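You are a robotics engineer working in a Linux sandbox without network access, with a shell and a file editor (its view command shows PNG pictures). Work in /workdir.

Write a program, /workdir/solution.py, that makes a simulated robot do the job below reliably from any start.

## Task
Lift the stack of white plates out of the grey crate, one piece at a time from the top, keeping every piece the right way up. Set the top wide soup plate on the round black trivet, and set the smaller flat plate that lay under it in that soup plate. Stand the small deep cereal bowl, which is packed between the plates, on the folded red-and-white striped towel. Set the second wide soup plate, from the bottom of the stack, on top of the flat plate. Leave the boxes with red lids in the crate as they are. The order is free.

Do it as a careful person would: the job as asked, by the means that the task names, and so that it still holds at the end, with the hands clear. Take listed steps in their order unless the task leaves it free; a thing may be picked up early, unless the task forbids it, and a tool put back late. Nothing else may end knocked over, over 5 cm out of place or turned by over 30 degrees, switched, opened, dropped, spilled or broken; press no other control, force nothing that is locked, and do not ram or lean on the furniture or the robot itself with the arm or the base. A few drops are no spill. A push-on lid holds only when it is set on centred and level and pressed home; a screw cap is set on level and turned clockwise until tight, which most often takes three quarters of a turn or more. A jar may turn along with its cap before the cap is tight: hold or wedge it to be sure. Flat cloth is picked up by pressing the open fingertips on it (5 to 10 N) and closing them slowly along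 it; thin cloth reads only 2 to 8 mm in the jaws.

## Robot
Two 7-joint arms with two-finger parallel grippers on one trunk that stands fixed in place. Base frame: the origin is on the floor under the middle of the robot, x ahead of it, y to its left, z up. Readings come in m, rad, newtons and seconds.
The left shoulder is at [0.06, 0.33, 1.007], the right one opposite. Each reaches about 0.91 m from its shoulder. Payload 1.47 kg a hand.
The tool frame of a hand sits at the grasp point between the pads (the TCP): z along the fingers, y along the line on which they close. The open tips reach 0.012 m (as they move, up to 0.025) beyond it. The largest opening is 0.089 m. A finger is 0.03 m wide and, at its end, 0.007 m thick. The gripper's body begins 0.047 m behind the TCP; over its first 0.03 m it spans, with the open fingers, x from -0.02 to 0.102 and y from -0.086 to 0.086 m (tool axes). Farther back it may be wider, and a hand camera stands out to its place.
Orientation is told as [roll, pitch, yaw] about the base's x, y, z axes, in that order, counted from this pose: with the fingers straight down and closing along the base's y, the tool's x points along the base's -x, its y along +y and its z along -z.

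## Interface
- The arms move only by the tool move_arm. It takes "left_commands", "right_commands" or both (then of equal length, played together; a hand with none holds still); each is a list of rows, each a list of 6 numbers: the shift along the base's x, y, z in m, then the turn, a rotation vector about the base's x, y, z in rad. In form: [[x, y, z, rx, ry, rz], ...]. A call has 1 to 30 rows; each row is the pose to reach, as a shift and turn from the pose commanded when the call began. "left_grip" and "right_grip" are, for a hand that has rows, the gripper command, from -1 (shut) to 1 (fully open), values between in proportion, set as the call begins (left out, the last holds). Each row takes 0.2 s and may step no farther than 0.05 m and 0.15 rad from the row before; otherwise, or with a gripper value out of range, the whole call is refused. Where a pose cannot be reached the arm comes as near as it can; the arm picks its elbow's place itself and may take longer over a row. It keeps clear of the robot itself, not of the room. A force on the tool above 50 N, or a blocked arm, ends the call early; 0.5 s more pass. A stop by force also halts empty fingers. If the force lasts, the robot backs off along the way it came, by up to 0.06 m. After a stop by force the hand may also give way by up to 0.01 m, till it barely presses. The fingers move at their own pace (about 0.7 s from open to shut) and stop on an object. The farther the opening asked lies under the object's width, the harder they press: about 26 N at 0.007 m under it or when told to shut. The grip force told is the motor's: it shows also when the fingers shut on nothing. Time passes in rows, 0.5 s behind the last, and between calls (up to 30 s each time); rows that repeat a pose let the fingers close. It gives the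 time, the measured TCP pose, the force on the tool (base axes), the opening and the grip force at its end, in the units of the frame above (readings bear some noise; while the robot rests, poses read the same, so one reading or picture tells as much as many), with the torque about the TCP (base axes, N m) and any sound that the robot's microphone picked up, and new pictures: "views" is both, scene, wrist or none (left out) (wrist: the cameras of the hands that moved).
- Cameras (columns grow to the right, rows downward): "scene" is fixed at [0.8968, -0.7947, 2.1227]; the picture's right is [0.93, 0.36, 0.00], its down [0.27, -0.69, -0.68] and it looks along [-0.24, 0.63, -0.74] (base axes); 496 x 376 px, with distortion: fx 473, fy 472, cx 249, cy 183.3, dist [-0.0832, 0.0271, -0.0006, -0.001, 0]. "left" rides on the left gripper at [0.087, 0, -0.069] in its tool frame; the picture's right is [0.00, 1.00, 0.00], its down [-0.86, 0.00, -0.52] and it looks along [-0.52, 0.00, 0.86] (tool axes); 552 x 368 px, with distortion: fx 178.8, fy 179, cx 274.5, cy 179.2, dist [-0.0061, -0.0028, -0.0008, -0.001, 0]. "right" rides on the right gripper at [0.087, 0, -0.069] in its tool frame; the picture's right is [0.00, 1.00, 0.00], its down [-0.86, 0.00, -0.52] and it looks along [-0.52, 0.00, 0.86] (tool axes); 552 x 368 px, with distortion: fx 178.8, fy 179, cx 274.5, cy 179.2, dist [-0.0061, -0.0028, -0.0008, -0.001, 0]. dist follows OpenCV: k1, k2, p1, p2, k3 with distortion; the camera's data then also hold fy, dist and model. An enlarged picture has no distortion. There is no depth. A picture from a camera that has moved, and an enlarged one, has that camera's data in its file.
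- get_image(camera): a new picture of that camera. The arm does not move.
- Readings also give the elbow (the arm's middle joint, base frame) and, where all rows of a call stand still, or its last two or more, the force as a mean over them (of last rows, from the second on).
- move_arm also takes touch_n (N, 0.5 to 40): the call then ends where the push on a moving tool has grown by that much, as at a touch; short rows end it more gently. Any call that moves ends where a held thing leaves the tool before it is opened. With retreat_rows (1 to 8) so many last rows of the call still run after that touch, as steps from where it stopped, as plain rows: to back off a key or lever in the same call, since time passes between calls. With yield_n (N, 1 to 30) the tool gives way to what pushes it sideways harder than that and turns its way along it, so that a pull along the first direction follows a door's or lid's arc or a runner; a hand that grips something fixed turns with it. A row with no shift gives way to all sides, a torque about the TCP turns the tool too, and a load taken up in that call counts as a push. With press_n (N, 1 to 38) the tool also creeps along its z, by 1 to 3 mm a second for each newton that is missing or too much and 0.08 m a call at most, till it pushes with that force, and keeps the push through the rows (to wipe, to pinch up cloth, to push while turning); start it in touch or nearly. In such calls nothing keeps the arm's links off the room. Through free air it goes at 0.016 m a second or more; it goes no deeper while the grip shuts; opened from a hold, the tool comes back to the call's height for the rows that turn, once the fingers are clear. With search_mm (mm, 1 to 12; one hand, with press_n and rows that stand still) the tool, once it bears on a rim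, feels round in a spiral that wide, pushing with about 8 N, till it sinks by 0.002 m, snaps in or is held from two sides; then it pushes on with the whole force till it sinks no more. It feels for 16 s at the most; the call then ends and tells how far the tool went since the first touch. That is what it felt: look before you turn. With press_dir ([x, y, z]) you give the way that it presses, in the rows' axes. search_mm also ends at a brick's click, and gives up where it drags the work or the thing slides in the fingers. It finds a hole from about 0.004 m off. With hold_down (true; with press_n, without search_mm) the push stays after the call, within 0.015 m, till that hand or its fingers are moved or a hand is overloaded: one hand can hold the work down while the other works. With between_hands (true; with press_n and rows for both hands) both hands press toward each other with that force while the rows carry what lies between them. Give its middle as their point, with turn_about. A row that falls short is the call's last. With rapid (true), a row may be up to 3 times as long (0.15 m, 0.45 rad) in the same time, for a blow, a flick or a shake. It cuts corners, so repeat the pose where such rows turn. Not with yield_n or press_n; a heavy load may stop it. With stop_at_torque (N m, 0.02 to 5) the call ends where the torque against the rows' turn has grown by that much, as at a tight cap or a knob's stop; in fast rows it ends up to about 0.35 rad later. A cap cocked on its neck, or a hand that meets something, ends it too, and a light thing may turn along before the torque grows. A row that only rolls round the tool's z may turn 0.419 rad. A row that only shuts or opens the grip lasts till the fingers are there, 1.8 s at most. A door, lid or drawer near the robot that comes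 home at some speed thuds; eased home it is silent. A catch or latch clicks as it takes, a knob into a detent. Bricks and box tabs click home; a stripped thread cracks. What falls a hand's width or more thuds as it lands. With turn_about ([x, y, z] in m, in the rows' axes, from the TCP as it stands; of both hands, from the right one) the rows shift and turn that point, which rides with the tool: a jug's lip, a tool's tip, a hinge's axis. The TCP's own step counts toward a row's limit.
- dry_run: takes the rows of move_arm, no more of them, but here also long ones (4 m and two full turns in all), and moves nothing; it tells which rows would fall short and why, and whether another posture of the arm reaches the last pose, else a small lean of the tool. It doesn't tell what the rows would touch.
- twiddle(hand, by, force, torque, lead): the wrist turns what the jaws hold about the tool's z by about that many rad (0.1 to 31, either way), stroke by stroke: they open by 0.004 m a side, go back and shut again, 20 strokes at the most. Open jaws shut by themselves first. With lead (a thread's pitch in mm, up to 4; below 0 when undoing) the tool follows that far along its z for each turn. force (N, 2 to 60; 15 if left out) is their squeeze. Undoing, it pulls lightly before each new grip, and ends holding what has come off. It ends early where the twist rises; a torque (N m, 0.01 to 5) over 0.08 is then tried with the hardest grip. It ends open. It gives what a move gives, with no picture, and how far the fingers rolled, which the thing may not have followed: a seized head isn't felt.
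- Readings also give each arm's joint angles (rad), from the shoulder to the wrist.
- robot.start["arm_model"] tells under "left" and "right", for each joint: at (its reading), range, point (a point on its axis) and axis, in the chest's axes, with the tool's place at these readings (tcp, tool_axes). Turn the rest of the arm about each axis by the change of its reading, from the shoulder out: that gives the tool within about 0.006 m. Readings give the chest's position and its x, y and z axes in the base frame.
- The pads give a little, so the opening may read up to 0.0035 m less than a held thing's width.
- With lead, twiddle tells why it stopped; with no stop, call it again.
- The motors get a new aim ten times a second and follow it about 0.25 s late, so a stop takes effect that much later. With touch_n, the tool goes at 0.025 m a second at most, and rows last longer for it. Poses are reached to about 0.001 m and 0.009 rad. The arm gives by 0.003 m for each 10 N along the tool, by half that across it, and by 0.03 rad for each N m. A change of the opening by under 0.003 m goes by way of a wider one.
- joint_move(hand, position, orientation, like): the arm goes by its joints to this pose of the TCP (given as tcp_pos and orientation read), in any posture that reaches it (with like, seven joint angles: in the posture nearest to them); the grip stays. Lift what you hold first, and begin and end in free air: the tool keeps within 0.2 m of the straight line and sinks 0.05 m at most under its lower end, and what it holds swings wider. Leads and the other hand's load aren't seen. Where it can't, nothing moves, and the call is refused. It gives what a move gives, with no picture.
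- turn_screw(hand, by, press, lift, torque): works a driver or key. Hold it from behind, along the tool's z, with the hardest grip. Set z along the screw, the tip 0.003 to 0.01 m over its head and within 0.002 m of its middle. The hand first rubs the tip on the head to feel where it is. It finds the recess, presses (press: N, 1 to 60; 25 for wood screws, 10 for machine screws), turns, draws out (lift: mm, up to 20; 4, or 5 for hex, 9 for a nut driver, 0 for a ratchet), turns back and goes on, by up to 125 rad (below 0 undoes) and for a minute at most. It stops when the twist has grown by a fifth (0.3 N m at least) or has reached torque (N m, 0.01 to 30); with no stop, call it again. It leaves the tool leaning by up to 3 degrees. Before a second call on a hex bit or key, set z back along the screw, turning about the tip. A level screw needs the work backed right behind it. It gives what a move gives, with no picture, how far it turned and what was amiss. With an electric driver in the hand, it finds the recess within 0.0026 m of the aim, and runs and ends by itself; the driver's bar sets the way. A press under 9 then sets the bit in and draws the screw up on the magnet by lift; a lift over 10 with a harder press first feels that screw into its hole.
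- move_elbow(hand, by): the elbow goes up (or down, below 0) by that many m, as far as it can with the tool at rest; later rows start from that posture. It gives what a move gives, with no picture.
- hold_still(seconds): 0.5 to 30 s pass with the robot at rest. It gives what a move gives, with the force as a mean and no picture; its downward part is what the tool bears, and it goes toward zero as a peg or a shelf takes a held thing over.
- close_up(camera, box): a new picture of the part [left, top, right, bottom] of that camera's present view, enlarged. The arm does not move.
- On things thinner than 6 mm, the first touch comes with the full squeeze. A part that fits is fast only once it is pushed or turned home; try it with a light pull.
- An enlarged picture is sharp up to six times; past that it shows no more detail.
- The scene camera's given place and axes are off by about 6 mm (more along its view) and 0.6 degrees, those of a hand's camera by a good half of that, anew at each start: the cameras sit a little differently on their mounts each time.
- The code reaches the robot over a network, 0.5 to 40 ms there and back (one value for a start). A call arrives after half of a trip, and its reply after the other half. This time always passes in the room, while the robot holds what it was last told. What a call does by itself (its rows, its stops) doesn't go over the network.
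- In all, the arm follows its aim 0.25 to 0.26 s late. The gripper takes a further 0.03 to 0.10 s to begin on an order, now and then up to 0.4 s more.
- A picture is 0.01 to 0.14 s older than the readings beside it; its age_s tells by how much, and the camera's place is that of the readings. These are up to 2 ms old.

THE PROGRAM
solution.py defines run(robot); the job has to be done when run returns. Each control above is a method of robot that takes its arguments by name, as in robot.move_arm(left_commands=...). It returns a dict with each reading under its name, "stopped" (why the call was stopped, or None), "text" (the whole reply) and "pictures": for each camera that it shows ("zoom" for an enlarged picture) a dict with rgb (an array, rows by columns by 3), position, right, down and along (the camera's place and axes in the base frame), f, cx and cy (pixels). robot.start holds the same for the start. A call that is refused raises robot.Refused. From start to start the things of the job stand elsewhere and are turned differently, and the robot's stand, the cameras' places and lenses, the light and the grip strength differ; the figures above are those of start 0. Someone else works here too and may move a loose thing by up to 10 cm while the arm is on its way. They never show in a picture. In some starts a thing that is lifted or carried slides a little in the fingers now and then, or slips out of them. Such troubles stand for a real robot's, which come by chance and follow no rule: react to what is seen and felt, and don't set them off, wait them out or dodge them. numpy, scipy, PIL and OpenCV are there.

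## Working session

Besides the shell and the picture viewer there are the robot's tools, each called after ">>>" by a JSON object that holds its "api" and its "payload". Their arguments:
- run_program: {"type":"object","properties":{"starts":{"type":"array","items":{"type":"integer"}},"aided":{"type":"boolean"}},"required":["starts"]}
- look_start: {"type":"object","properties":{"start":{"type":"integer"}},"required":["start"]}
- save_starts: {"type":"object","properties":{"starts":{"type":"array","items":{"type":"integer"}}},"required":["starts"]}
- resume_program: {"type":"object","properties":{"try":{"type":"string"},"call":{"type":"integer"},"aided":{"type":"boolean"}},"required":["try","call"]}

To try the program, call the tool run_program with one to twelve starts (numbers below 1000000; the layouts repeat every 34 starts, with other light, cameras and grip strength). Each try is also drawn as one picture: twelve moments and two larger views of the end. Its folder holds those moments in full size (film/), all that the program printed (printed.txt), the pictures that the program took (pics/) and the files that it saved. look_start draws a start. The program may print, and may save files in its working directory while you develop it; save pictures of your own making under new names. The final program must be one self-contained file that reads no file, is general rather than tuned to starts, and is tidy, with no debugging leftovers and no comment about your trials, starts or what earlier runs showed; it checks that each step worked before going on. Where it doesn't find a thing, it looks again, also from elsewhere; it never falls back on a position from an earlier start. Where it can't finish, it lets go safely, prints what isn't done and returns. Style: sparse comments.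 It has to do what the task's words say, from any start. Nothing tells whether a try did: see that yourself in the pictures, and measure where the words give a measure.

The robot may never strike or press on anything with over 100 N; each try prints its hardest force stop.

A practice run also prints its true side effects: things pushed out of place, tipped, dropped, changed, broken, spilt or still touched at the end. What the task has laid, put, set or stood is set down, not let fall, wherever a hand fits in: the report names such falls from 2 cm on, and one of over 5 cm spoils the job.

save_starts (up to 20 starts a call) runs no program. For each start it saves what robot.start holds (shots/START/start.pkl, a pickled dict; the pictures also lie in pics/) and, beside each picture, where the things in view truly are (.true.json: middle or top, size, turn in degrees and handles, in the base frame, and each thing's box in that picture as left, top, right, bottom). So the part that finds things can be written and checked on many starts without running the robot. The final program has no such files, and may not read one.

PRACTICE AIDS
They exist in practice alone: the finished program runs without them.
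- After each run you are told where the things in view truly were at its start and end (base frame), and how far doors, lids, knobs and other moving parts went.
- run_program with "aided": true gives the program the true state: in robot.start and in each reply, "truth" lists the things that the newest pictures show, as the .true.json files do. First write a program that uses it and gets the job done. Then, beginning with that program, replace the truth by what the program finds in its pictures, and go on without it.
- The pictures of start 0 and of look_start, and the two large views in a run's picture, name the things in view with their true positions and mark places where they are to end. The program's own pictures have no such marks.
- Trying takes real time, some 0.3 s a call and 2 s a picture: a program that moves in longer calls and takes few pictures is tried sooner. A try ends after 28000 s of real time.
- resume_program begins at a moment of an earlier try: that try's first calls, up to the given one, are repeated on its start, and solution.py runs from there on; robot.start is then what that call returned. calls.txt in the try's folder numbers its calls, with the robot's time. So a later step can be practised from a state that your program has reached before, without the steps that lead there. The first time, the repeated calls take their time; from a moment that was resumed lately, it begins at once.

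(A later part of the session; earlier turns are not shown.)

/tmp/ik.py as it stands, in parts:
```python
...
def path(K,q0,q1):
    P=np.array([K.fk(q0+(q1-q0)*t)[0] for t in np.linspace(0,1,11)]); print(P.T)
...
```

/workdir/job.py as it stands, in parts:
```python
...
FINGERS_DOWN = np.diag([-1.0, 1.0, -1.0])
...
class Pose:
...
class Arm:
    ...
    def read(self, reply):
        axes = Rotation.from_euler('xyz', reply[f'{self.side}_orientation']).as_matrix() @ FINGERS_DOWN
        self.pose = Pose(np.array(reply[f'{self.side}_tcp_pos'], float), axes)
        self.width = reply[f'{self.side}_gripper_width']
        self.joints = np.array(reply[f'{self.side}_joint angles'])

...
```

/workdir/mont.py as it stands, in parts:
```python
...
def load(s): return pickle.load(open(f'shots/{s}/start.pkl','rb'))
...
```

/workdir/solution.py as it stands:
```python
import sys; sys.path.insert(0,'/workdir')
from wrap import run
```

```bash
cd /workdir && cp job.py /tmp/job_v3.py && grep -n "" runs/018_start6/trace.txt | sed -n '150,330p' | cut -c1-260; ls runs/018_start6 runs/018_start6/film
```

```text
150:   ~ best_fit [0.6479, 0.1776, 1.1005] t3 [0.183 0.478] r0.073
151:   ~ measure bite 0.0203 droop 0.001
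152:   ~ find_towel [0.6472, 0.1802, 0.928] t0
153:126 172 r carry [0.5763, 0.1688, 1.022] F [-0.6, 0.2, -3.6] T0.22 w 0.0135 q [0.4 0.5 0.3 0.7] 
154:127 173 r set_down [0.5763, 0.1677, 1.0159] F [-0.4, 0.1, -2.6] T0.22 w 0.0135 q [0.4 0.5 0.3 0.7] 
155:128 176 r set_down [0.5754, 0.1668, 0.9889] F [0.1, 0.3, -1.6] T0.13 w 0.0135 q [0.3 0.5 0.3 0.6] {'stopped in row 12 (right hand)': 'the force on the tool changed by as much as was asked; the commanded p'}
156:129 177 r grip<let_go [0.5759, 0.1677, 0.9893] F [-1.5, 0.8, 0.8] T0.05 w 0.0217 q [0.4 0.5 0.3 0.6] 
157:130 178 r let_go [0.579, 0.1675, 0.9904] F [0.0, -0.7, 0.7] T0.05 w 0.0295 q [0.4 0.5 0.3 0.6] 
158:131 180 r let_go [0.5692, 0.167, 1.0283] F [0.2, 0.0, -0.4] T0.02 w 0.0295 q [0.4 0.5 0.3 0.7] 
159:132 182 r rise<withdraw [0.5197, 0.1173, 1.2728] F [0.3, 0.7, -0.4] T0.03 w 0.0295 q [0.3 0.3 0.2 1.3] 
160:133 185 r withdraw [0.6722, -0.2289, 1.3123] F [-0.4, 0.2, 0.0] T0.04 w 0.0296 q [0.1 0.2 0.  1.3] 
161:134 190 r joint_move [0.4336, -0.3772, 1.3467] F [-0.4, 0.5, 0.7] T0.05 w 0.0296 q [-0.4 -0.2 -2.  -1.4] 
162:136 196 l joint_move [0.4545, 0.2372, 1.3156] F [-0.1, 0.5, -0.8] T0.03 w 0.0884 q [-0.6 -0.6 -2.1 -0.9] 
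163:       cereal b [0.643, 0.182, 0.961] t0
164:   ~ best_fit [0.6393, 0.1813, 0.9975] t2 [0.934] r0.073
165:   ~ best_fit [0.7964, -0.1312, 1.1351] t1 [0.924 0.707] r0.127
166:   ~ best_fit [0.8927, 0.1566, 0.9768] t1 [0.919] r0.127
167:   ~ plan_hold az 116 skew 0
168:141 202 l joint_move [0.7399, 0.1997, 1.2997] F [0.2, -0.1, 0.5] T0.04 w 0.0884 q [0.1 0.2 0.3 0.6] 
169:142 204 l grasp<pick [0.7152, 0.0317, 1.2233] F [-0.3, 0.7, 0.3] T0.06 w 0.0225 q [0.1 0.5 0.7 1. ] 
170:   ~ best_fit [0.7987, -0.1304, 1.1352] t0 [0.902] r0.127
171:144 205 l grasp<pick [0.7308, 0.011, 1.1639] F [-0.2, 0.3, -0.4] T0.05 w 0.0225 q [0.1 0.5 0.7 0.9] 
172:   ~ best_fit [0.7985, -0.1303, 1.1352] t0 [0.852] r0.127
173:146 206 l grasp<pick [0.7354, -0.0008, 1.1568] F [0.0, -0.1, 0.4] T0.02 w 0.0225 q [0.1 0.5 0.7 0.8] 
174:147 209 l grasp<pick [0.7518, -0.0314, 1.1316] F [-0.9, -1.5, 0.0] T0.05 w 0.0225 q [0.2 0.7 0.6 0.8] 
175:148 210 l grasp<pick [0.7499, -0.0293, 1.1276] F [-0.1, -0.4, 1.1] T0.05 w 0.0112 q [0.2 0.6 0.6 0.8] 
176:149 212 l grip<grasp [0.7491, -0.0294, 1.1267] F [0.8, 0.5, -0.8] T0.25 w 0.0058 q [0.2 0.6 0.6 0.8] 
177:   ~ grasp bite 0.0410
178:150 213 l lift [0.7491, -0.0287, 1.1613] F [-0.2, 0.4, -5.1] T0.59 w 0.0058 q [0.2 0.7 0.6 0.9] 
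179:       oblong b [0.799, -0.131, 1.081] t0 | striped  [0.798, -0.131, 1.147] t1
180:   ~ best_fit [0.795, -0.1314, 1.1689] t1 [0.731 0.627] r0.127
181:   ~ measure bite 0.0410 droop 0.001
182:153 217 l lift [0.6822, 0.0045, 1.2552] F [0.1, -0.2, -4.4] T0.57 w 0.0054 q [0.2 0.5 0.5 1.1] 
183:       striped  [0.731, -0.097, 1.228] t7
184:       striped  [0.732, -0.097, 1.228] t7
185:   ~ best_fit [0.728, -0.1002, 1.2507] t7 [0.748 0.416] r0.127
186:   ~ measure bite 0.0410 droop 0.003
187:156 221 l carry [0.7628, 0.2438, 1.2655] F [0.2, 0.5, -0.4] T0.01 w 0.0 q [-0.1  0.5  0.5  1.1] {'stopped in row 11 (left hand)': 'the held thing left the tool; the commanded pose is now the measured o'}
188:Trying the second soup plate again: it slipped out of the fingers.
189:157 222 l withdraw [0.7402, 0.2008, 1.2995] F [0.2, 0.1, -0.3] T0.04 w 0.0 q [0.2 0.2 0.3 0.6] 
190:158 224 l joint_move [0.4545, 0.237, 1.3155] F [0.5, -0.1, -0.5] T0.02 w 0.0 q [ 0.4 -0.9  0.   0.4] 
191:       cereal b [0.619, 0.173, 0.961] t0 | folded t [0.637, 0.173, 0.918] t0 | side pla [0.899, 0.165, 0.949] t3 | striped  [0.802, 0.48, 0.874] t0 | striped  [0.898, 0.158, 0.952] t0
192:   ~ best_fit None r0.127
193:   ~ best_fit None r0.127
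194:   ~ best_fit None r0.127
195:   ~ best_fit None r0.127
196:   ~ best_fit [0.9178, 0.1421, 0.9608] t4 [0.759] r0.127
197:   ~ plan_hold az 128 skew 0
198:162 236 l joint_move [0.7404, 0.2006, 1.3005] F [0.5, 0.3, -0.4] T0.08 w 0.088 q [0.2 0.2 0.3 0.6] 
199:163 237 l grasp<pick [0.7664, 0.2854, 1.2307] F [0.7, -0.7, -0.7] T0.05 w 0.088 q [-0.2  0.5  0.7  1.2] 
200:164 239 l grasp<pick [0.8035, 0.2852, 1.0591] F [0.1, 0.1, -0.4] T0.01 w 0.0224 q [-0.2  0.6  0.8  0.9] 
201:       oblong b [0.8, -0.131, 1.081] t0 | plastic  [0.8, -0.131, 0.995] t0
202:   ~ best_fit [0.9201, 0.1387, 0.9622] t3 [0.611] r0.127
203:166 240 l grasp<pick [0.8274, 0.2627, 0.9935] F [-0.7, 0.9, 3.5] T0.11 w 0.023 q [-0.2  0.8  0.9  0.9] 
204:       side pla [0.901, 0.159, 0.949] t3 | striped  [0.9, 0.152, 0.952] t0
205:   ~ best_fit None r0.127
206:Trying the second soup plate again: it is not where it was.
207:168 243 l rise<withdraw [0.748, 0.2706, 1.2571] F [0.2, -0.3, 0.4] T0.06 w 0.0221 q [-0.2  0.5  0.8  1.3] 
208:169 244 l withdraw [0.7395, 0.1969, 1.3025] F [-0.3, -0.2, -0.9] T0.04 w 0.0221 q [0.2 0.2 0.3 0.6] 
209:170 247 l joint_move [0.4544, 0.2379, 1.3156] F [0.5, 0.6, -0.2] T0.04 w 0.0221 q [ 0.4 -0.9 -0.   0.4] 
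210:       side pla [0.902, 0.158, 0.949] t3 | striped  [0.901, 0.151, 0.952] t0
211:   ~ best_fit [0.9164, 0.1385, 0.9659] t4 [0.748] r0.127
212:   ~ plan_hold az 139 skew 0
213:174 250 l joint_move [0.7407, 0.1997, 1.3004] F [-0.7, 0.0, -0.4] T0.02 w 0.0888 q [0.2 0.2 0.3 0.6] 
214:175 252 l grasp<pick [0.776, 0.253, 1.2283] F [-0.4, 0.5, 0.2] T0.04 w 0.0888 q [-0.1  0.4  0.6  0.9] 
215:176 254 l grasp<pick [0.7758, 0.2558, 1.0657] F [-0.1, -0.2, -0.2] T0.04 w 0.022 q [-0.1  0.4  0.9  0.6] 
216:   ~ best_fit [0.9086, 0.1421, 0.9743] t2 [0.673] r0.127
217:178 255 l grasp<pick [0.7955, 0.2404, 1.0102] F [0.5, 0.4, 0.3] T0.03 w 0.022 q [-0.1  0.5  0.9  0.6] 
218:   ~ best_fit [0.9068, 0.1446, 0.9748] t1 [0.674] r0.127
219:180 256 l grasp<pick [0.7978, 0.2405, 1.0] F [-3.1, 2.0, 2.5] T0.07 w 0.022 q [-0.1  0.6  1.   0.5] 
220:181 258 l grasp<pick [0.8019, 0.2367, 0.9954] F [0.2, -1.2, -0.5] T0.03 w 0.022 q [-0.1  0.6  1.   0.5] {'stopped in row 4 (left hand)': 'the force on the tool changed by as much as was asked; the commanded p'}
221:182 259 l grasp<pick [0.7802, 0.2534, 1.0167] F [0.1, 0.5, -1.0] T0.02 w 0.022 q [-0.2  0.5  1.   0.6] 
222:Trying the second soup plate again: the fingers met something on the way in.
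223:183 262 l rise<withdraw [0.7807, 0.2542, 1.259] F [0.1, 0.6, 0.1] T0.01 w 0.022 q [-0.1  0.5  0.6  1.1] 
224:184 263 l withdraw [0.7404, 0.1988, 1.2996] F [1.1, 0.3, 0.4] T0.05 w 0.022 q [0.2 0.2 0.3 0.6] 
225:185 266 l joint_move [0.4545, 0.2375, 1.3153] F [0.5, -0.3, 0.0] T0.03 w 0.022 q [ 0.4 -0.9 -0.   0.4] 
226:       side pla [0.911, 0.149, 0.949] t3 | striped  [0.91, 0.142, 0.952] t0
227:   ~ best_fit [0.9083, 0.1403, 0.9739] t1 [0.964] r0.127
228:   ~ plan_hold az 139 skew 0
229:189 270 l joint_move [0.7389, 0.2, 1.3009] F [0.7, 0.0, -0.3] T0.03 w 0.0887 q [0.2 0.2 0.3 0.6] 
230:190 272 l grasp<pick [0.7698, 0.2598, 1.2308] F [0.3, 0.7, 0.3] T0.05 w 0.0887 q [-0.1  0.4  0.8  0.9] 
231:191 274 l grasp<pick [0.7694, 0.2587, 1.0591] F [1.2, -0.2, -1.0] T0.03 w 0.0216 q [-0.2  0.4  1.   0.6] 
232:   ~ best_fit [0.909, 0.142, 0.9739] t0 [0.971] r0.127
233:193 276 l grasp<pick [0.7906, 0.2429, 1.0014] F [-0.4, -0.1, -0.6] T0.02 w 0.0216 q [-0.1  0.5  1.1  0.5] 
234:   ~ best_fit [0.9092, 0.1419, 0.9742] t0 [0.954] r0.127
235:195 277 l grasp<pick [0.7998, 0.2361, 0.9964] F [0.1, 0.3, -0.1] T0.02 w 0.0216 q [-0.1  0.6  1.   0.5] 
236:196 280 l grasp<pick [0.8261, 0.2144, 0.9702] F [-0.2, 0.2, -0.1] T0.05 w 0.0216 q [-0.1  0.7  1.   0.5] 
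237:197 280 l grasp<pick [0.8247, 0.2148, 0.9681] F [-0.8, 0.3, 0.5] T0.04 w 0.011 q [-0.1  0.7  1.   0.5] 
238:198 286 l grip<grasp [0.8247, 0.2146, 0.9678] F [-0.4, -0.5, -1.2] T0.11 w 0.0085 q [-0.1  0.7  1.   0.5] 
239:   ~ grasp bite 0.0410
240:199 288 l lift [0.8228, 0.2153, 1.001] F [0.5, 0.8, -8.2] T0.71 w 0.0085 q [-0.   0.6  0.9  0.5] 
241:       side pla [0.907, 0.151, 0.969] t10 | square b [0.8, -0.131, 1.013] t0 | striped  [0.907, 0.143, 0.972] t8
242:   ~ best_fit [0.908, 0.1408, 0.9938] t8 [0.93  0.245] r0.127
243:   ~ measure bite 0.0410 droop 0.018
244:202 290 l set_down<put_back [0.8238, 0.2154, 1.002] F [0.5, 2.0, -7.9] T0.97 w 0.009 q [-0.1  0.6  1.   0.5] 
245:203 291 l set_down<put_back [0.8234, 0.2148, 0.9972] F [0.2, 0.8, -8.6] T0.90 w 0.009 q [-0.1  0.6  1.   0.5] {'stopped in row 3 (left hand)': 'the force on the tool changed by as much as was asked; the commanded p'}
246:204 293 l set_down<put_back [0.8247, 0.2145, 0.9789] F [0.0, -0.1, -5.6] T0.56 w 0.0088 q [-0.1  0.7  1.   0.5] {'stopped in row 9 (left hand)': 'the force on the tool changed by as much as was asked; the commanded p'}
247:205 294 l set_down<put_back [0.8252, 0.2143, 0.978] F [-0.9, -0.8, -5.4] T0.38 w 0.0088 q [-0.1  0.7  1.   0.5] {'stopped in row 2 (left hand)': 'the force on the tool changed by as much as was asked; the commanded p'}
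248:206 295 l set_down<put_back [0.8255, 0.2145, 0.9771] F [1.3, -0.7, -5.4] T0.37 w 0.0088 q [-0.1  0.7  1.1  0.5] {'stopped in row 3 (left hand)': 'the force on the tool changed by as much as was asked; the commanded p'}
249:207 296 l set_down<put_back [0.8247, 0.2145, 0.9747] F [0.5, 0.2, -3.6] T0.13 w 0.0088 q [-0.1  0.7  1.1  0.5] {'stopped in row 3 (left hand)': 'the force on the tool changed by as much as was asked; the commanded p'}
250:208 297 l grip<let_go [0.8246, 0.2153, 0.9749] F [-0.9, 1.9, -2.9] T0.10 w 0.0123 q [-0.1  0.7  1.1  0.5] 
251:209 298 l let_go<put_back [0.8263, 0.2143, 0.9769] F [-0.7, 0.9, -3.1] T0.10 w 0.0211 q [-0.1  0.7  1.   0.5] 
252:210 301 l let_go<put_back [0.787, 0.2462, 1.0106] F [-0.1, -0.3, -0.4] T0.01 w 0.0203 q [-0.2  0.5  1.1  0.5] 
253:Trying the second soup plate again: it slid in the fingers.
254:211 303 l rise<withdraw [0.787, 0.246, 1.2616] F [-0.2, -0.2, 0.6] T0.03 w 0.0203 q [-0.1  0.5  0.7  1. ] 
255:212 305 l withdraw [0.741, 0.1994, 1.301] F [0.3, 0.1, 0.1] T0.04 w 0.0203 q [0.2 0.2 0.3 0.6] 
256:213 308 l joint_move [0.455, 0.2375, 1.3147] F [-0.1, -0.3, -0.2] T0.03 w 0.0203 q [ 0.4 -0.9 -0.   0.4] 
257:   ~ best_fit [0.9078, 0.1396, 0.9752] t1 [0.953] r0.127
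258:   ~ plan_hold az 139 skew 0
259:217 313 l joint_move [0.7395, 0.1989, 1.3003] F [1.3, 1.1, -0.4] T0.04 w 0.0889 q [0.2 0.2 0.3 0.6] 
260:218 314 l grasp<pick [0.7683, 0.2583, 1.2316] F [0.4, 0.6, -0.8] T0.05 w 0.0889 q [-0.1  0.4  0.8  0.9] 
261:219 316 l grasp<pick [0.7679, 0.2609, 1.0614] F [-0.2, -0.1, -0.3] T0.07 w 0.0215 q [-0.2  0.4  1.   0.6] 
262:       oblong b [0.8, -0.132, 1.081] t0 | plastic  [0.8, -0.132, 0.995] t0 | square b [0.8, -0.132, 1.013] t0
263:   ~ best_fit [0.91, 0.1413, 0.974] t0 [0.985] r0.127
264:221 318 l grasp<pick [0.7924, 0.2425, 1.0002] F [0.0, -0.1, 0.8] T0.02 w 0.0215 q [-0.2  0.5  1.1  0.5] 
265:   ~ best_fit [0.9096, 0.1416, 0.9744] t0 [0.937] r0.127
266:223 319 l grasp<pick [0.8003, 0.2368, 0.9967] F [0.6, -0.7, 0.0] T0.05 w 0.0215 q [-0.1  0.6  1.   0.5] 
267:224 322 l grasp<pick [0.8283, 0.2127, 0.9693] F [0.1, -0.8, 0.0] T0.03 w 0.0215 q [-0.1  0.7  1.   0.5] 
268:225 323 l grasp<pick [0.8235, 0.214, 0.9672] F [-0.2, -0.1, -0.3] T0.05 w 0.0109 q [-0.1  0.7  1.   0.5] 
269:226 329 l grip<grasp [0.8235, 0.2139, 0.9675] F [2.8, -1.1, 2.3] T0.13 w 0.0083 q [-0.1  0.7  1.   0.5] 
270:   ~ grasp bite 0.0410
271:227 331 l lift [0.8229, 0.2147, 1.0] F [-0.1, -0.3, -8.5] T0.89 w 0.009 q [-0.1  0.6  0.9  0.5] 
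272:       side pla [0.908, 0.151, 0.969] t10 | striped  [0.908, 0.143, 0.971] t8
273:       striped  [0.908, 0.143, 0.971] t7
274:   ~ best_fit [0.909, 0.1404, 0.9935] t8 [0.939 0.238] r0.127
275:   ~ measure bite 0.0410 droop 0.019
276:230 333 l set_down<put_back [0.825, 0.2145, 1.0047] F [0.4, -0.4, -8.9] T0.93 w 0.009 q [-0.1  0.6  1.   0.5] 
277:231 336 l set_down<put_back [0.825, 0.2156, 0.9811] F [-0.1, 0.1, -6.0] T0.66 w 0.0087 q [-0.1  0.7  1.   0.5] {'stopped in row 11 (left hand)': 'the force on the tool changed by as much as was asked; the commanded p'}
278:232 337 l set_down<put_back [0.8251, 0.2147, 0.9787] F [0.3, -0.3, -6.2] T0.44 w 0.0087 q [-0.1  0.7  1.   0.5] {'stopped in row 3 (left hand)': 'the force on the tool changed by as much as was asked; the commanded p'}
279:233 338 l set_down<put_back [0.8251, 0.2142, 0.9786] F [0.4, -2.2, -5.8] T0.25 w 0.0087 q [-0.1  0.7  1.   0.5] {'stopped in row 3 (left hand)': 'the force on the tool changed by as much as was asked; the commanded p'}
280:234 339 l set_down<put_back [0.8255, 0.2147, 0.9788] F [1.3, -0.9, -5.4] T0.21 w 0.0087 q [-0.1  0.7  1.   0.5] {'stopped in row 3 (left hand)': 'the force on the tool changed by as much as was asked; the commanded p'}
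281:235 340 l set_down<put_back [0.8249, 0.2151, 0.9787] F [0.4, -0.6, -3.7] T0.22 w 0.0087 q [-0.1  0.7  1.   0.5] {'stopped in row 2 (left hand)': 'the force on the tool changed by as much as was asked; the commanded p'}
282:236 341 l grip<let_go [0.8255, 0.2145, 0.979] F [-1.6, 1.1, -2.6] T0.09 w 0.0123 q [-0.1  0.7  1.   0.5] 
283:237 342 l let_go<put_back [0.8275, 0.2142, 0.9809] F [-0.4, 1.3, -2.1] T0.12 w 0.0204 q [-0.1  0.7  1.   0.5] 
284:238 345 l let_go<put_back [0.7885, 0.2479, 1.0131] F [0.2, -0.5, -0.6] T0.01 w 0.0202 q [-0.2  0.5  1.   0.5] 
285:Trying the second soup plate again: it slid in the fingers.
286:239 347 l rise<withdraw [0.7845, 0.2469, 1.2574] F [0.0, -0.8, 0.7] T0.04 w 0.0202 q [-0.1  0.5  0.6  1. ] 
287:240 348 l withdraw [0.7377, 0.1974, 1.3024] F [-0.2, -0.7, -0.6] T0.02 w 0.0202 q [0.2 0.2 0.3 0.6] 
288:241 350 l joint_move [0.4546, 0.2377, 1.3151] F [0.3, -0.4, 0.3] T0.02 w 0.0202 q [ 0.4 -0.9  0.   0.4] 
289:       side pla [0.91, 0.15, 0.949] t3 | striped  [0.91, 0.143, 0.952] t0
290:   ~ best_fit [0.9081, 0.1411, 0.9747] t1 [0.953] r0.127
291:   ~ plan_hold az 139 skew 0
292:245 355 l joint_move [0.7395, 0.2008, 1.3006] F [-0.3, -0.5, -0.6] T0.03 w 0.0887 q [0.2 0.2 0.3 0.6] 
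293:246 357 l grasp<pick [0.7707, 0.259, 1.2285] F [-0.6, 0.2, 0.2] T0.03 w 0.0887 q [-0.1  0.4  0.8  0.9] 
294:247 359 l grasp<pick [0.7652, 0.2619, 1.0614] F [-0.4, -0.3, -1.1] T0.04 w 0.0222 q [-0.1  0.4  1.   0.6] 
295:   ~ best_fit [0.91, 0.1426, 0.9742] t0 [0.984] r0.127
296:249 361 l grasp<pick [0.7929, 0.2447, 1.0017] F [-0.3, 0.2, -0.2] T0.05 w 0.0222 q [-0.1  0.5  1.   0.5] 
297:   ~ best_fit [0.9097, 0.1424, 0.9742] t0 [0.951] r0.127
298:251 362 l grasp<pick [0.7999, 0.2357, 0.9959] F [0.0, -0.6, 0.2] T0.03 w 0.0222 q [-0.1  0.6  1.1  0.5] 
299:252 364 l grasp<pick [0.8271, 0.2139, 0.971] F [0.2, -0.2, -0.5] T0.04 w 0.0222 q [-0.1  0.7  1.   0.5] 
300:253 366 l grasp<pick [0.8249, 0.2144, 0.9666] F [-0.8, 0.3, -0.1] T0.03 w 0.0109 q [-0.1  0.7  1.   0.5] 
301:254 372 l grip<grasp [0.8248, 0.2142, 0.9672] F [1.8, -1.8, 0.1] T0.13 w 0.0086 q [-0.1  0.7  1.   0.5] 
302:   ~ grasp bite 0.0410
303:255 373 l lift [0.8244, 0.2157, 1.0007] F [-0.8, 1.7, -2.7] T0.05 w 0.0145 q [-0.1  0.6  1.   0.5] 
304:       side pla [0.914, 0.142, 0.958] t9 | striped  [0.908, 0.144, 0.962] t11
305:       striped  [0.909, 0.143, 0.962] t12
306:   ~ best_fit [0.9164, 0.1374, 0.9801] t11 [0.853 0.292] r0.127
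307:   ~ measure bite 0.0295 droop 0.030
308:258 377 l lift [0.7727, 0.2215, 1.2361] F [0.3, 0.3, -8.0] T0.92 w 0.0111 q [0.  0.5 0.6 1. ] 
309:       oblong b [0.8, -0.133, 1.081] t0 | side pla [0.859, 0.151, 1.182] t15 | striped  [0.854, 0.152, 1.187] t18
310:   ~ best_fit [0.8569, 0.147, 1.2082] t18 [0.86  0.392] r0.127
311:   ~ measure bite 0.0378 droop 0.030
312:261 380 l carry [0.7617, 0.2432, 1.2689] F [-0.3, 0.0, -7.4] T0.91 w 0.0111 q [-0.   0.5  0.6  1.1] 
313:       side pla [0.849, 0.174, 1.215] t15 | striped  [0.844, 0.175, 1.22] t17
314:   ~ best_fit [0.848, 0.1698, 1.2409] t17 [0.818 0.4  ] r0.127
315:   ~ measure bite 0.0378 droop 0.031
316:   ~ best_fit None r0.127
317:   ~ best_fit None r0.127
318:264 383 l carry [0.8018, 0.2415, 1.1434] F [0.5, -0.3, -8.3] T0.90 w 0.0111 q [-0.   0.5  0.6  0.8] 
319:       side pla [0.89, 0.173, 1.089] t15 | striped  [0.885, 0.175, 1.094] t18
320:   ~ best_fit [0.888, 0.1702, 1.1152] t18 [0.899 0.406] r0.127
321:   ~ measure bite 0.0378 droop 0.031
322:   ~ best_fit None r0.127
323:   ~ best_fit None r0.127
324:267 386 l carry [0.8054, 0.2386, 1.0635] F [0.0, 0.0, -7.9] T0.88 w 0.0111 q [-0.   0.5  0.7  0.7] 
325:268 387 l set_down [0.8028, 0.2294, 1.0517] F [0.8, -0.4, -8.9] T0.89 w 0.0111 q [-0.   0.5  0.8  0.6] 
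326:269 392 l set_down [0.8044, 0.2278, 0.9838] F [-0.8, 0.2, -6.6] T0.74 w 0.0039 q [-0.1  0.6  0.9  0.5] 
327:270 393 l set_down<put_back [0.8041, 0.2273, 0.982] F [0.6, 0.0, -7.3] T0.74 w 0.0039 q [-0.1  0.6  0.9  0.5] {'stopped in row 3 (left hand)': 'the force on the tool changed by as much as was asked; the commanded p'}
328:271 394 l set_down<put_back [0.8048, 0.2278, 0.9803] F [0.6, -0.3, -7.2] T0.78 w 0.0039 q [-0.1  0.6  0.9  0.5] {'stopped in row 3 (left hand)': 'the force on the tool changed by as much as was asked; the commanded p'}
329:272 395 l set_down<put_back [0.8062, 0.2257, 0.9772] F [0.9, -0.5, -5.3] T0.61 w 0.0039 q [-0.1  0.6  0.9  0.5] {'stopped in row 3 (left hand)': 'the force on the tool changed by as much as was asked; the commanded p'}
330:273 396 l set_down<put_back [0.8058, 0.226, 0.9761] F [0.1, -0.2, -6.7] T0.63 w 0.0039 q [-0.1  0.6  0.9  0.5] {'stopped in row 3 (left hand)': 'the force on the tool changed by as much as was asked; the commanded p'}
runs/018_start6:
calls.txt
film
film.png
log.pkl
pics
printed.txt
solution.py
trace.txt

runs/018_start6/film:
00_0s.png
01_24s.png
02_48s.png
03_73s.png
04_97s.png
05_126s.png
06_167s.png
07_213s.png
08_266s.png
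09_331s.png
10_414s.png
11_488s.png
```

```bash
cd /workdir && sed -n '148,160p' runs/018_start6/calls.txt | cut -c1-400; python3 slides.py '018_*' | cut -c1-330; python3 - <<'E'
import pickle,glob
for d in sorted(glob.glob('runs/018_*')):
    L=pickle.load(open(d+'/log.pkl','rb'))
    f=[(r['state']['left_finger_force']) for r in L if r['tag'].startswith('lift') and r['state']['left_gripper_width']<0.012]
    print(d,f[:1])
E
```

```text
148 209.5 s move_arm
149 211.6 s move_arm
150 213.1 s move_arm
151 213.1 s get_image
152 213.2 s get_image
153 216.6 s move_arm
154 216.6 s get_image
155 216.6 s get_image
156 221.0 s move_arm
157 222.3 s move_arm
158 224.5 s joint_move
159 226.8 s move_arm
160 226.8 s get_image
018_start11 side p F27 [-0. 28. 83.] t6 w5 @118 [-0. 28. 83.] t15 w5 @122 [-0. 28. 83.] t15 w5 @127 [-0. 28. 83.] t15 w5 @131
018_start15 side p F26 [ 2. 28. 81.] t7 w4 @115 [ 2. 28. 81.] t15 w4 @119 [ 1. 28. 79.] t15 w4 @123 [ 2. 28. 79.] t16 w4 @127
018_start15 stripe F26 [  3.  54. 100.] t2 w5 @235 [  3.  54. 100.] t7 w5 @238 [ -1.  55. 106.] t6 w4 @242 [ -0.  55. 105.] t6 w4 @246
018_start16 side p F21 [-1. 27. 83.] t8 w5 @112 [-2. 26. 85.] t16 w6 @115 [-1. 25. 84.] t17 w6 @120 [-1. 26. 83.] t16 w6 @122
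018_start19 stripe F26 [ -0.  55. 100.] t0 w4 @50 [ -0.  55. 100.] t1 w4 @52 [ -1.  55. 107.] t0 w4 @57 [ -1.  54. 110.] t0 w4 @60
018_start19 side p F27 [-1. 27. 85.] t6 w5 @113 [-2. 28. 85.] t15 w5 @116 [ 2. 27. 81.] t16 w4 @121 [ 1. 28. 81.] t15 w4 @124
018_start19 cereal F28 [-19.  58.  42.] t7 w14 @165 [-19.  58.  42.] t8 w14 @168 [-20.  58.  42.] t8 w14 @172 [-20.  58.  43.] t8 w14 @175
018_start20 side p F28 [-1. 28. 84.] t7 w5 @115 [-1. 28. 83.] t15 w5 @119 [-1. 28. 83.] t15 w5 @124 [-1. 28. 83.] t15 w5 @127
018_start21 side p F26 [ 2. 28. 82.] t7 w4 @118 [ 1. 28. 82.] t15 w4 @121 [ 1. 28. 82.] t15 w4 @125 [ 2. 27. 81.] t15 w4 @129
018_start22 side p F26 [ 3. 27. 84.] t7 w5 @118 [ 2. 28. 84.] t15 w5 @120 [ 3. 27. 85.] t16 w5 @125 [ 2. 28. 85.] t16 w5 @128
018_start22 cereal F28 [-19.  58.  41.] t6 w14 @172 [-19.  59.  41.] t7 w14 @175 [-19.  59.  43.] t8 w14 @179 [-19.  58.  43.] t8 w14 @182
018_start22 stripe F27 [  5.  53. 101.] t2 w5 @274 [  5.  53. 102.] t7 w5 @277 [  2.  55. 111.] t6 w4 @281 [  0.  54. 111.] t6 w4 @284
018_start3 side p F24 [ 2. 28. 83.] t6 w4 @108 [ 3. 28. 83.] t15 w4 @111 [ 3. 28. 83.] t15 w4 @116 [-0. 27. 80.] t16 w4 @119
018_start4 side p F22 [ 1. 28. 81.] t7 w4 @106 [ 1. 28. 81.] t15 w5 @109 [ 3. 28. 80.] t15 w4 @114 [ 3. 27. 81.] t15 w4 @118
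018_start6 side p F26 [ 2. 28. 82.] t7 w5 @108 [ 2. 28. 82.] t15 w5 @112 [ 0. 28. 79.] t15 w5 @116 [-0. 28. 79.] t15 w5 @119
018_start6 stripe F28 [  0.  44. 106.] t8 w8 @288
018_start6 stripe F28 [  1.  43. 107.] t8 w9 @331
018_start6 stripe F3 [  0.  33. 112.] t11 w14 @373 [ -0.  34. 113.] t18 w11 @377 [ -0.  34. 113.] t17 w11 @380 [  1.  34. 112.] t18 w11 @383
018_start6 cereal F28 [-20.  61.  36.] t2 w14 @451 [-22.  59.  40.] t8 w14 @455 [-21.  58.  40.] t9 w14 @457 [-21.  58.  40.] t9 w14 @460
018_start8 stripe F27 [-2. 54. 99.] t2 w4 @48 [-2. 55. 99.] t2 w4 @51 [ -1.  55. 108.] t2 w4 @56 [ -1.  54. 108.] t2 w4 @59
018_start8 side p F26 [-0. 27. 81.] t6 w5 @111 [-0. 28. 82.] t14 w5 @114 [ 2. 28. 82.] t16 w5 @118 [ 2. 28. 82.] t15 w5 @122
018_start8 stripe F26 [  2.  55. 101.] t2 w4 @215 [  1.  55. 101.] t6 w4 @218 [  1.  55. 101.] t6 w4 @222 [  0.  55. 107.] t6 w4 @226
018_start9 side p F27 [-1. 28. 83.] t7 w5 @113 [-2. 27. 83.] t15 w5 @116 [-2. 27. 82.] t15 w5 @121 [-2. 27. 83.] t15 w5 @124
018_start9 stripe F27 [  0.  54. 101.] t2 w5 @226 [ -0.  54. 100.] t6 w5 @229 [ -2.  55. 107.] t6 w4 @234 [ -3.  54. 107.] t7 w4 @238
runs/018_start11 [27.7]
runs/018_start15 [26.0]
runs/018_start16 [21.4]
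runs/018_start19 [26.0]
runs/018_start20 [27.3]
runs/018_start21 [26.8]
runs/018_start22 [26.4]
runs/018_start3 [22.8]
runs/018_start4 [21.5]
runs/018_start6 [26.4]
runs/018_start8 [26.8]
runs/018_start9 [26.5]
```

```bash
cd /workdir && cat > exp.py <<'E'
import sys; sys.path.insert(0,'/workdir')
import numpy as np, job
from job import *
np.set_printoptions(precision=3,suppress=True,linewidth=200)
def state(r):
    p=np.array(r['left_tcp_pos']); R=Rotation.from_euler('xyz',r['left_orientation']).as_matrix()@FINGERS_DOWN
    return Pose(p,R)
def show(r):
    P=state(r)
    c=[t for t in r.get('truth') or [] if t['name']=='striped soup bowl']
    print('%.1f'%r['clock'],P.at,'w',r['left_gripper_width'],'F',r['left_wrist_force'],r['left_joint angles'],r['stopped'],[(1000*P.axes.T@(t['centre']-P.at),t.get('tilt')) for t in c])
def run(robot):
    r=robot.move_arm(left_commands=[[0]*6],views='wrist'); show(r)
    way=np.array([0.7628,0.2438,1.2655])-state(r).at
    n=30
    s=(1-np.cos(np.pi*np.arange(1,n+1)/n))/2
    r=robot.move_arm(left_commands=np.outer(s,np.r_[way,0,0,0.2]).tolist(),views='wrist'); show(r)
    r=robot.move_arm(left_commands=[[0]*6]*5,views='wrist'); show(r)
E
echo "import sys; sys.path.insert(0,'/workdir')
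from exp import run" > solution.py
```

```text
(no output)
```

>>> {"api": "resume_program", "payload": {"try": "018_start6", "call": 155, "aided": true}}

```text
start 6: the program ran to its end; ended at 230 s after 3 calls; force stops 0; side effects: soup bowl was dropped, not set down; picture: runs/019_start6/film.png
truly, at the start (base frame, m): striped soup bowl middle [0.809, -0.125, 1.188], turned 0.0 degrees; trivet middle [0.893, 0.163, 0.919], turned 165.0 degrees; side plate middle [0.8, -0.13, 1.168], turned 0.0 degrees; cereal bowl middle [0.8, -0.13, 1.129], turned 0.0 degrees; folded tea towel middle [0.655, 0.178, 0.918], turned 110.0 degrees; striped soup bowl middle [0.8, -0.13, 1.113], turned 0.0 degrees
truly, at the end (base frame, m): striped soup bowl middle [0.897, 0.154, 0.952], turned -33.0 degrees; trivet middle [0.893, 0.163, 0.919], turned 165.0 degrees; cereal bowl middle [0.649, 0.183, 0.961], turned 41.0 degrees; folded tea towel middle [0.655, 0.178, 0.918], turned 110.0 degrees; striped soup bowl middle [0.891, 0.158, 0.969], turned -30.0 degrees; oblong box lid middle [0.8, -0.131, 1.081], turned 0.0 degrees; food box middle [0.8, -0.131, 1.052], turned 0.0 degrees; square box lid middle [0.8, -0.131, 1.013], turned 0.0 degrees; dish soap middle [1.11, 0.23, 1.022], turned -90.0 degrees
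truly, parts that move: top sink unit drawer slides from 0 (shut) to 475 (open) mm: 0 at the start, 0 to 0 on the way, 0 at the end; second sink unit drawer slides from 0 (shut) to 475 (open) mm: 0 at the start, 0 to 0 on the way, 0 at the end
222.6 [0.682 0.005 1.256] w 0.0048 F [0.1, -0.4, -5.4] [0.175, 0.456, 0.237, 0.958, 0.499, 1.122, 0.73] None [(array([ 259.027, -257.844,  167.825]), 0), (array([  1.176,  54.31 , 102.908]), 7)]
227.9 [0.751 0.21  1.268] w 0.0 F [0.3, 0.5, 0.0] [-0.105, 0.616, 0.175, 0.649, 0.564, 1.34, 0.66] stopped in row 25 (left hand): the held thing left the tool; the commanded pose is now the measured one [(array([  82.061, -152.756,  306.889]), 0), (array([  79.713, -144.35 ,  290.616]), 4)]
230.2 [0.751 0.211 1.264] w 0.0 F [-0.2, 0.5, -0.4] [-0.11, 0.604, 0.176, 0.681, 0.572, 1.328, 0.646] None [(array([  83.774, -150.576,  304.113]), 0), (array([  81.331, -142.138,  287.87 ]), 4)]
```

View /workdir/runs/019_start6/film.png

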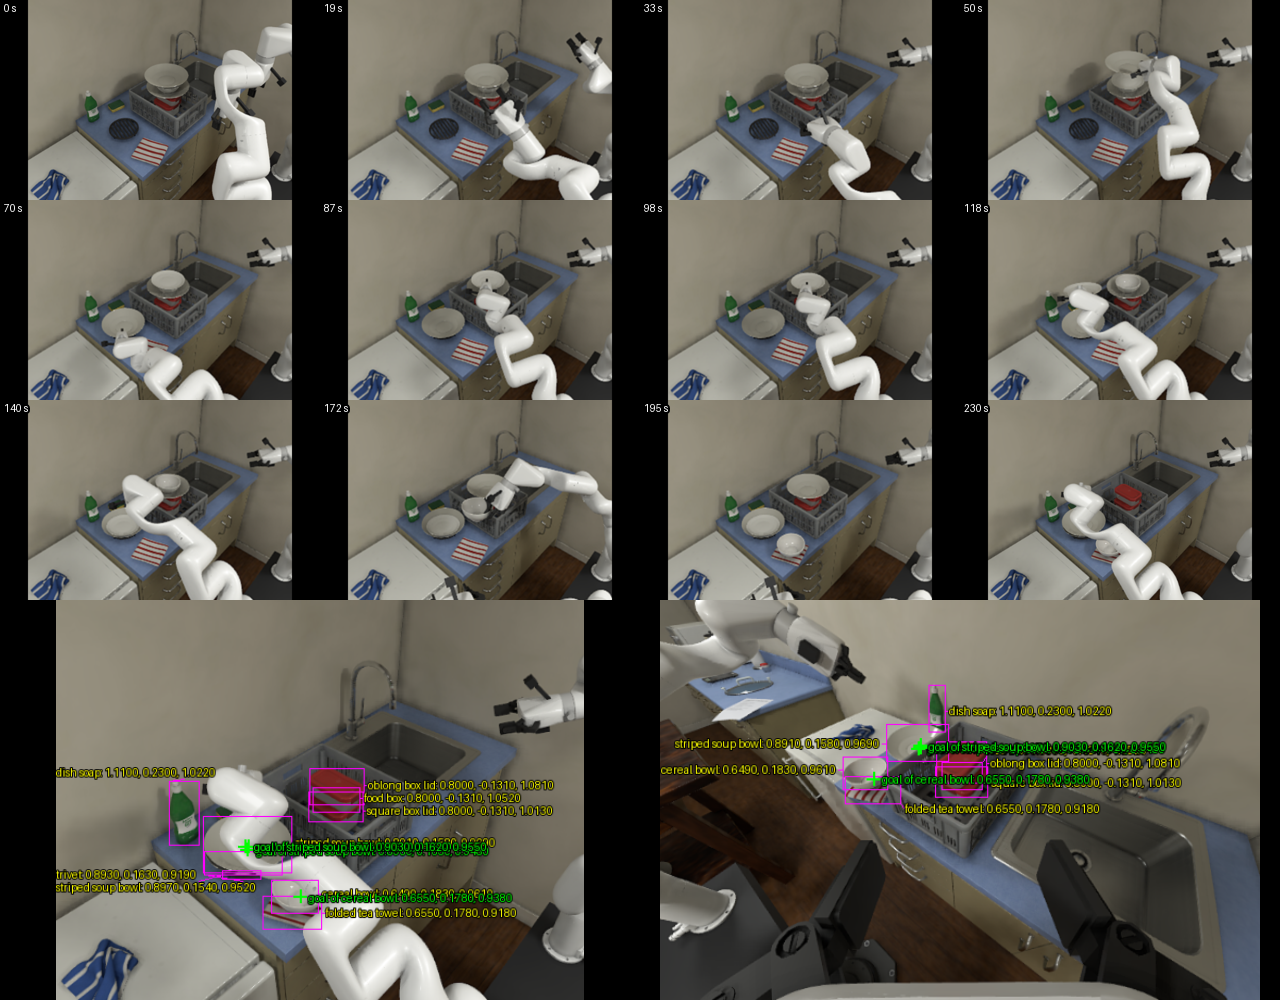

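```bash
cd /workdir && python3 - <<'E'
s=open('exp.py').read()
s=s[:s.index('def run')]+'''def run(robot):
    r=robot.move_arm(left_commands=[[0]*6],views='wrist'); show(r)
    way=np.array([0.7628,0.2438,1.2655])-state(r).at
    for k in range(14):
        r=robot.move_arm(left_commands=[(np.r_[way,0,0,0.2]/14).tolist()],views='wrist'); show(r)
        if r['stopped']: break
'''
s=s.replace("r['left_joint angles'],","r['left_finger_force'],r['left_torque'],").replace("for t in c])","for t in c if t['centre'][2]>1.0])")
open('exp.py','w').write(s)
E
```

```text
(no output)
```

>>> {"api": "resume_program", "payload": {"try": "018_start6", "call": 155, "aided": true}}

```text
start 6: the program ran to its end; ended at 231 s after 11 calls; force stops 0; side effects: soup bowl was dropped, not set down; picture: runs/020_start6/film.png
truly, at the start (base frame, m): striped soup bowl middle [0.809, -0.125, 1.188], turned 0.0 degrees; trivet middle [0.893, 0.163, 0.919], turned 165.0 degrees; side plate middle [0.8, -0.13, 1.168], turned 0.0 degrees; cereal bowl middle [0.8, -0.13, 1.129], turned 0.0 degrees; folded tea towel middle [0.655, 0.178, 0.918], turned 110.0 degrees; striped soup bowl middle [0.8, -0.13, 1.113], turned 0.0 degrees
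truly, at the end (base frame, m): striped soup bowl middle [0.897, 0.159, 0.952], turned -31.0 degrees; trivet middle [0.893, 0.163, 0.919], turned 165.0 degrees; cereal bowl middle [0.649, 0.183, 0.96], turned 44.0 degrees; folded tea towel middle [0.654, 0.178, 0.918], turned 110.0 degrees; striped soup bowl middle [0.888, 0.16, 0.969], turned -49.0 degrees; oblong box lid middle [0.8, -0.131, 1.081], turned 0.0 degrees; food box middle [0.8, -0.131, 1.052], turned 0.0 degrees; square box lid middle [0.8, -0.131, 1.013], turned 0.0 degrees; plastic crate middle [0.8, -0.131, 0.995], turned 0.0 degrees; soup box middle [0.8, -0.131, 0.968], turned 0.0 degrees
222.6 [0.682 0.005 1.256] w 0.0046 F [0.0, 1.0, -4.9] 26.8 [0.52, 0.24, -0.01] None [(array([  1.107,  54.299, 102.763]), 7)]
223.4 [0.688 0.021 1.256] w 0.0046 F [1.0, -0.4, -3.8] 27.1 [0.45, 0.28, -0.01] None [(array([  0.728,  54.412, 101.793]), 7)]
224.2 [0.694 0.037 1.256] w 0.0046 F [-1.1, -0.1, -5.5] 26.7 [0.54, 0.24, 0.04] None [(array([  1.482,  53.925, 102.043]), 7)]
225.0 [0.7   0.055 1.259] w 0.0046 F [-1.0, 0.9, -5.0] 26.6 [0.46, 0.28, 0.03] None [(array([  1.147,  54.052, 102.174]), 7)]
225.9 [0.706 0.072 1.259] w 0.0046 F [-0.5, 1.1, -4.4] 26.8 [0.49, 0.29, 0.01] None [(array([  1.186,  53.56 , 102.542]), 7)]
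226.7 [0.712 0.089 1.261] w 0.0046 F [-1.0, 0.4, -4.7] 27.1 [0.52, 0.33, 0.0] None [(array([  1.717,  53.949, 102.39 ]), 7)]
227.6 [0.717 0.107 1.263] w 0.0046 F [0.0, 0.2, -5.3] 26.4 [0.45, 0.28, 0.03] None [(array([  1.051,  54.551, 102.468]), 7)]
228.5 [0.723 0.123 1.263] w 0.0046 F [0.3, 0.2, -5.1] 27.2 [0.47, 0.32, -0.01] None [(array([  0.723,  53.384, 102.07 ]), 7)]
229.4 [0.726 0.139 1.263] w 0.0046 F [0.8, 0.7, -5.8] 26.9 [0.48, 0.31, -0.04] None [(array([  0.531,  54.266, 101.984]), 7)]
230.1 [0.73  0.154 1.264] w 0.0227 F [-1.3, -1.5, -4.4] 6.3 [0.14, 0.12, 0.07] None [(array([  3.088,  -6.666, 122.151]), 38)]
231.3 [0.738 0.173 1.268] w 0.0001 F [0.0, -0.1, 1.3] 22.3 [0.0, -0.02, -0.01] stopped in row 1 (left hand): the held thing left the tool; the commanded pose is now the measured one []
```

```bash
cd /workdir && sed -n '/plan_hold/,$p' runs/016_start6/trace.txt | cut -c1-210 | sed -n '10,48p'; python3 summ.py 016 | grep start6; echo; grep -B12 -A14 'slipped' runs/018_start22/trace.txt | cut -c1-200; grep -h 'grip<grasp' runs/01[5678]_*/trace.txt | awk '{for(i=1;i<=NF;i++) if($i=="w") printf "%s %.4f\n",$3,$(i+1)}' | sort | awk '{printf "%s%s ",$1,$2*1000}' | tr ' ' '\n' | cut -c1-4 | uniq -c | tr '\n' ' '
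```

```text
22 45 l grip<pick [0.6965, -0.1022, 1.2085] F [0.4, -1.4, -0.6] T0.05 w 0.0123 q [ 0.7  0.5 -0.6  0.7] {'heard': 'pop, pop'}
23 47 l grip<pick [0.696, -0.1018, 1.2098] F [-0.3, -0.3, -0.3] T0.62 w 0.0044 q [ 0.7  0.5 -0.6  0.8] {'heard': 'snap, snap'}
24 50 l lift [0.6959, -0.1026, 1.2434] F [-0.6, 0.9, -5.3] T0.60 w 0.0044 q [ 0.7  0.6 -0.5  0.9] 
       cereal b [0.8, -0.13, 1.128] t0 | oblong b [0.8, -0.13, 1.08] t0 | side pla [0.8, -0.13, 1.167] t0 | striped  [0.8, -0.13, 1.112] t0 | striped  [0.811, -0.126, 1.227] t0
   ~ best_fit [0.8067, -0.1257, 1.2493] t0 [0.703 0.533] r0.127
   ~ measure bite 0.0392 droop 0.001
27 52 l carry [0.6431, -0.0666, 1.324] F [-0.4, 0.7, -5.4] T0.47 w 0.0115 q [ 0.7  0.4 -0.5  1. ] 
28 56 l carry [0.7911, 0.2162, 1.2575] F [-0.2, 0.8, 0.8] T0.03 w 0.0 q [-0.1  0.5  0.5  0.9] {'stopped in row 18 (left hand)': 'the held thing left the tool; the commanded pose is now the measured o'}
Trying the top soup plate again: it slipped out of the fingers.
29 58 l rise<withdraw [0.7921, 0.2169, 1.2531] F [0.0, 0.3, -0.7] T0.02 w 0.0 q [-0.1  0.5  0.5  0.9] 
30 60 l withdraw [0.7371, 0.2004, 1.3001] F [0.1, 0.8, -0.1] T0.03 w 0.0 q [0.1 0.2 0.2 0.6] 
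31 62 l joint_move [0.4547, 0.2368, 1.3146] F [-0.1, 0.9, 0.5] T0.02 w 0.0 q [ 0.4 -0.9  0.   0.4] 
       folded t [0.641, 0.174, 0.918] t0 | side pla [0.799, -0.13, 1.167] t0 | striped  [0.781, 0.28, 0.937] t4 | trivet [0.894, 0.163, 0.919] t0
   ~ best_fit None r0.127
   ~ best_fit None r0.127
   ~ best_fit None r0.127
   ~ best_fit [0.7965, -0.1305, 1.134] t0 [0.559 0.52 ] r0.127
   ~ best_fit None r0.090
35 70 r joint_move [0.5257, -0.4289, 1.3744] F [-0.1, 0.2, 0.9] T0.02 w 0.0886 q [ 0.5 -0.4  0.7  1.2] 
36 72 l joint_move [0.5404, 0.35, 1.3409] F [-0.9, -0.7, -0.1] T0.05 w 0.089 q [ 0.6 -0.6  0.2  0.7] 
   ~ best_fit None r0.090
39 73 r joint_move [0.4325, -0.3766, 1.3461] F [-0.9, 0.6, -0.3] T0.06 w 0.0886 q [ 0.2 -0.9  0.6  0.9] 
40 76 l joint_move [0.4773, 0.0999, 1.3723] F [0.0, 0.9, 0.1] T0.01 w 0.089 q [-0.1 -0.6 -0.3  0.7] 
   ~ best_fit [0.8928, 0.16, 0.9259] t0 [0.637] r0.090
   ~ plan_hold az 168 skew 0
43 78 l joint_move [0.7395, 0.1998, 1.3013] F [0.6, -0.4, -0.2] T0.03 w 0.089 q [0.2 0.2 0.3 0.6] 
44 81 l pick [0.6174, -0.092, 1.219] F [0.3, -0.4, -0.4] T0.02 w 0.0276 q [ 0.7  0.2 -0.7  0.7] 
   ~ best_fit [0.7995, -0.1288, 1.1332] t1 [0.544] r0.127
46 83 l pick [0.648, -0.0957, 1.1651] F [-0.2, -0.4, 0.2] T0.02 w 0.0276 q [ 0.7  0.3 -0.7  0.6] 
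   ~ best_fit None r0.127
Trying the top soup plate again: it is not where it was.
48 84 l rise<withdraw [0.6475, -0.0933, 1.259] F [0.0, 0.0, 0.0] T0.05 w 0.0276 q [ 0.7  0.4 -0.6  0.9] 
49 86 l withdraw [0.7391, 0.1968, 1.2994] F [-0.5, -0.6, -0.2] T0.06 w 0.0276 q [0.1 0.2 0.2 0.6] 
50 90 l joint_move [0.4545, 0.2373, 1.316] F [0.0, -0.2, 0.8] T0.04 w 0.0276 q [ 0.4 -0.9 -0.   0.4] 
   ~ best_fit None r0.127
   ~ best_fit [0.7967, -0.1309, 1.134] t0 [0.555 0.523] r0.127
   ~ best_fit None r0.090
54 94 r joint_move [0.5256, -0.4286, 1.3747] F [-0.2, -0.1, -0.5] T0.02 w 0.0886 q [ 0.6 -0.4  0.7  1.2] 
55 96 l joint_move [0.5402, 0.3504, 1.3418] F [-1.1, 0.2, 0.2] T0.01 w 0.0888 q [ 0.6 -0.6  0.2  0.7] 
016_start6 top 163/t4 flat 408/t0 last 408/t0 bowl 339/t0 | 39  28v36     | Trying the top soup plate again: it slipped out of the fingers. Trying the top soup plate again: it is not where it was. Trying the top soup plate again: it slid in the fingers. Trying the top soup plate again: it is not where it was. Trying the top soup plate again: it is not where it was. Trying the top soup plate again: it is not where it was. Trying the top soup plate again: it is not where it was. Stopped: the top soup plate could not be brought to its place. Not in place: the top soup plate, the flat plate, the cereal bowl, the second soup plate pop, pop snap, snap moved ['folded tea towel'] 

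152 232 l grasp<pick [0.7043, 0.0178, 1.1647] F [-0.2, 0.5, 1.1] T0.03 w 0.0216 q [0.1 0.5 0.8 1. ] 
   ~ best_fit [0.747, -0.1306, 1.1356] t0 [0.756] r0.127
154 232 l grasp<pick [0.707, 0.009, 1.1573] F [0.3, -0.1, 0.2] T0.04 w 0.0216 q [0.1 0.5 0.7 1. ] 
155 235 l grasp<pick [0.7164, -0.0271, 1.1318] F [0.0, -0.8, 0.0] T0.04 w 0.0216 q [0.1 0.6 0.7 0.9] 
156 236 l grasp<pick [0.7159, -0.0224, 1.1289] F [-0.6, 0.3, 0.2] T0.05 w 0.0108 q [0.1 0.6 0.7 1. ] 
157 238 l grip<grasp [0.7158, -0.0226, 1.1285] F [0.1, 0.0, -1.3] T0.28 w 0.005 q [0.1 0.6 0.7 1. ] 
   ~ grasp bite 0.0410
158 240 l lift [0.715, -0.0219, 1.1644] F [-0.9, 0.2, -4.1] T0.55 w 0.0056 q [0.1 0.6 0.7 1. ] 
       striped  [0.751, -0.129, 1.148] t2
   ~ best_fit [0.7467, -0.1305, 1.1707] t3 [0.653 0.66 ] r0.127
   ~ measure bite 0.0410 droop 0.003
161 243 l lift [0.6598, 0.0097, 1.2546] F [0.7, -0.4, -0.5] T0.02 w 0.0002 q [0.1 0.4 0.6 1.2] {'stopped in row 6 (left hand)': 'the held thing left the tool; the commanded pose is now the measured o'
Trying the second soup plate again: it slipped out of the fingers.
162 245 r joint_move [0.4341, -0.3766, 1.3467] F [0.3, 0.0, -0.1] T0.01 w 0.0887 q [ 0.3 -0.9  0.6  0.9] 
163 246 l rise<withdraw [0.6552, 0.0108, 1.2604] F [0.4, -0.5, 0.1] T0.02 w 0.0002 q [0.1 0.4 0.6 1.3] 
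164 248 l withdraw [0.7412, 0.2001, 1.2994] F [0.1, -0.8, 0.1] T0.05 w 0.0002 q [0.2 0.2 0.3 0.6] 
165 251 l joint_move [0.4549, 0.2373, 1.3158] F [0.0, -0.1, -0.5] T0.04 w 0.0002 q [ 0.4 -0.9 -0.   0.4] 
       striped  [0.726, -0.134, 1.114] t0
   ~ best_fit [0.7228, -0.1335, 1.1354] t1 [0.862 0.676] r0.127
   ~ best_fit None r0.127
   ~ best_fit None r0.127
169 257 r joint_move [0.5249, -0.4288, 1.3742] F [-1.3, 0.8, -0.1] T0.02 w 0.0887 q [ 0.6 -0.5  0.7  1.1] 
170 258 l joint_move [0.5404, 0.3504, 1.3411] F [0.7, -0.5, -0.7] T0.05 w 0.0889 q [ 0.6 -0.6  0.2  0.7] 
   ~ best_fit [0.8058, 0.2237, 0.9751] t1 [0.825] r0.127
   ~ plan_hold az 101 skew 0
173 261 l joint_move [0.7402, 0.1995, 1.3003] F [0.5, 0.0, -0.8] T0.03 w 0.0889 q [0.2 0.2 0.3 0.6] 
174 264 l grasp<pick [0.6881, 0.047, 1.2225] F [0.7, -0.4, -0.9] T0.01 w 0.0227 q [0.  0.5 0.8 1.3] 
      2 l3.9       2 l4       4 l4.1       3 l4.2       3 l4.3       6 l4.4       1 l4.5       3 l4.6       4 l4.7       4 l4.8       2 l4.9       4 l5       3 l5.1       5 l5.2       2 l5.3       1 l5.8       1 l8.3       1 l8.5       1 l8.6      10 r13.       2 r14       2 r14. 
```

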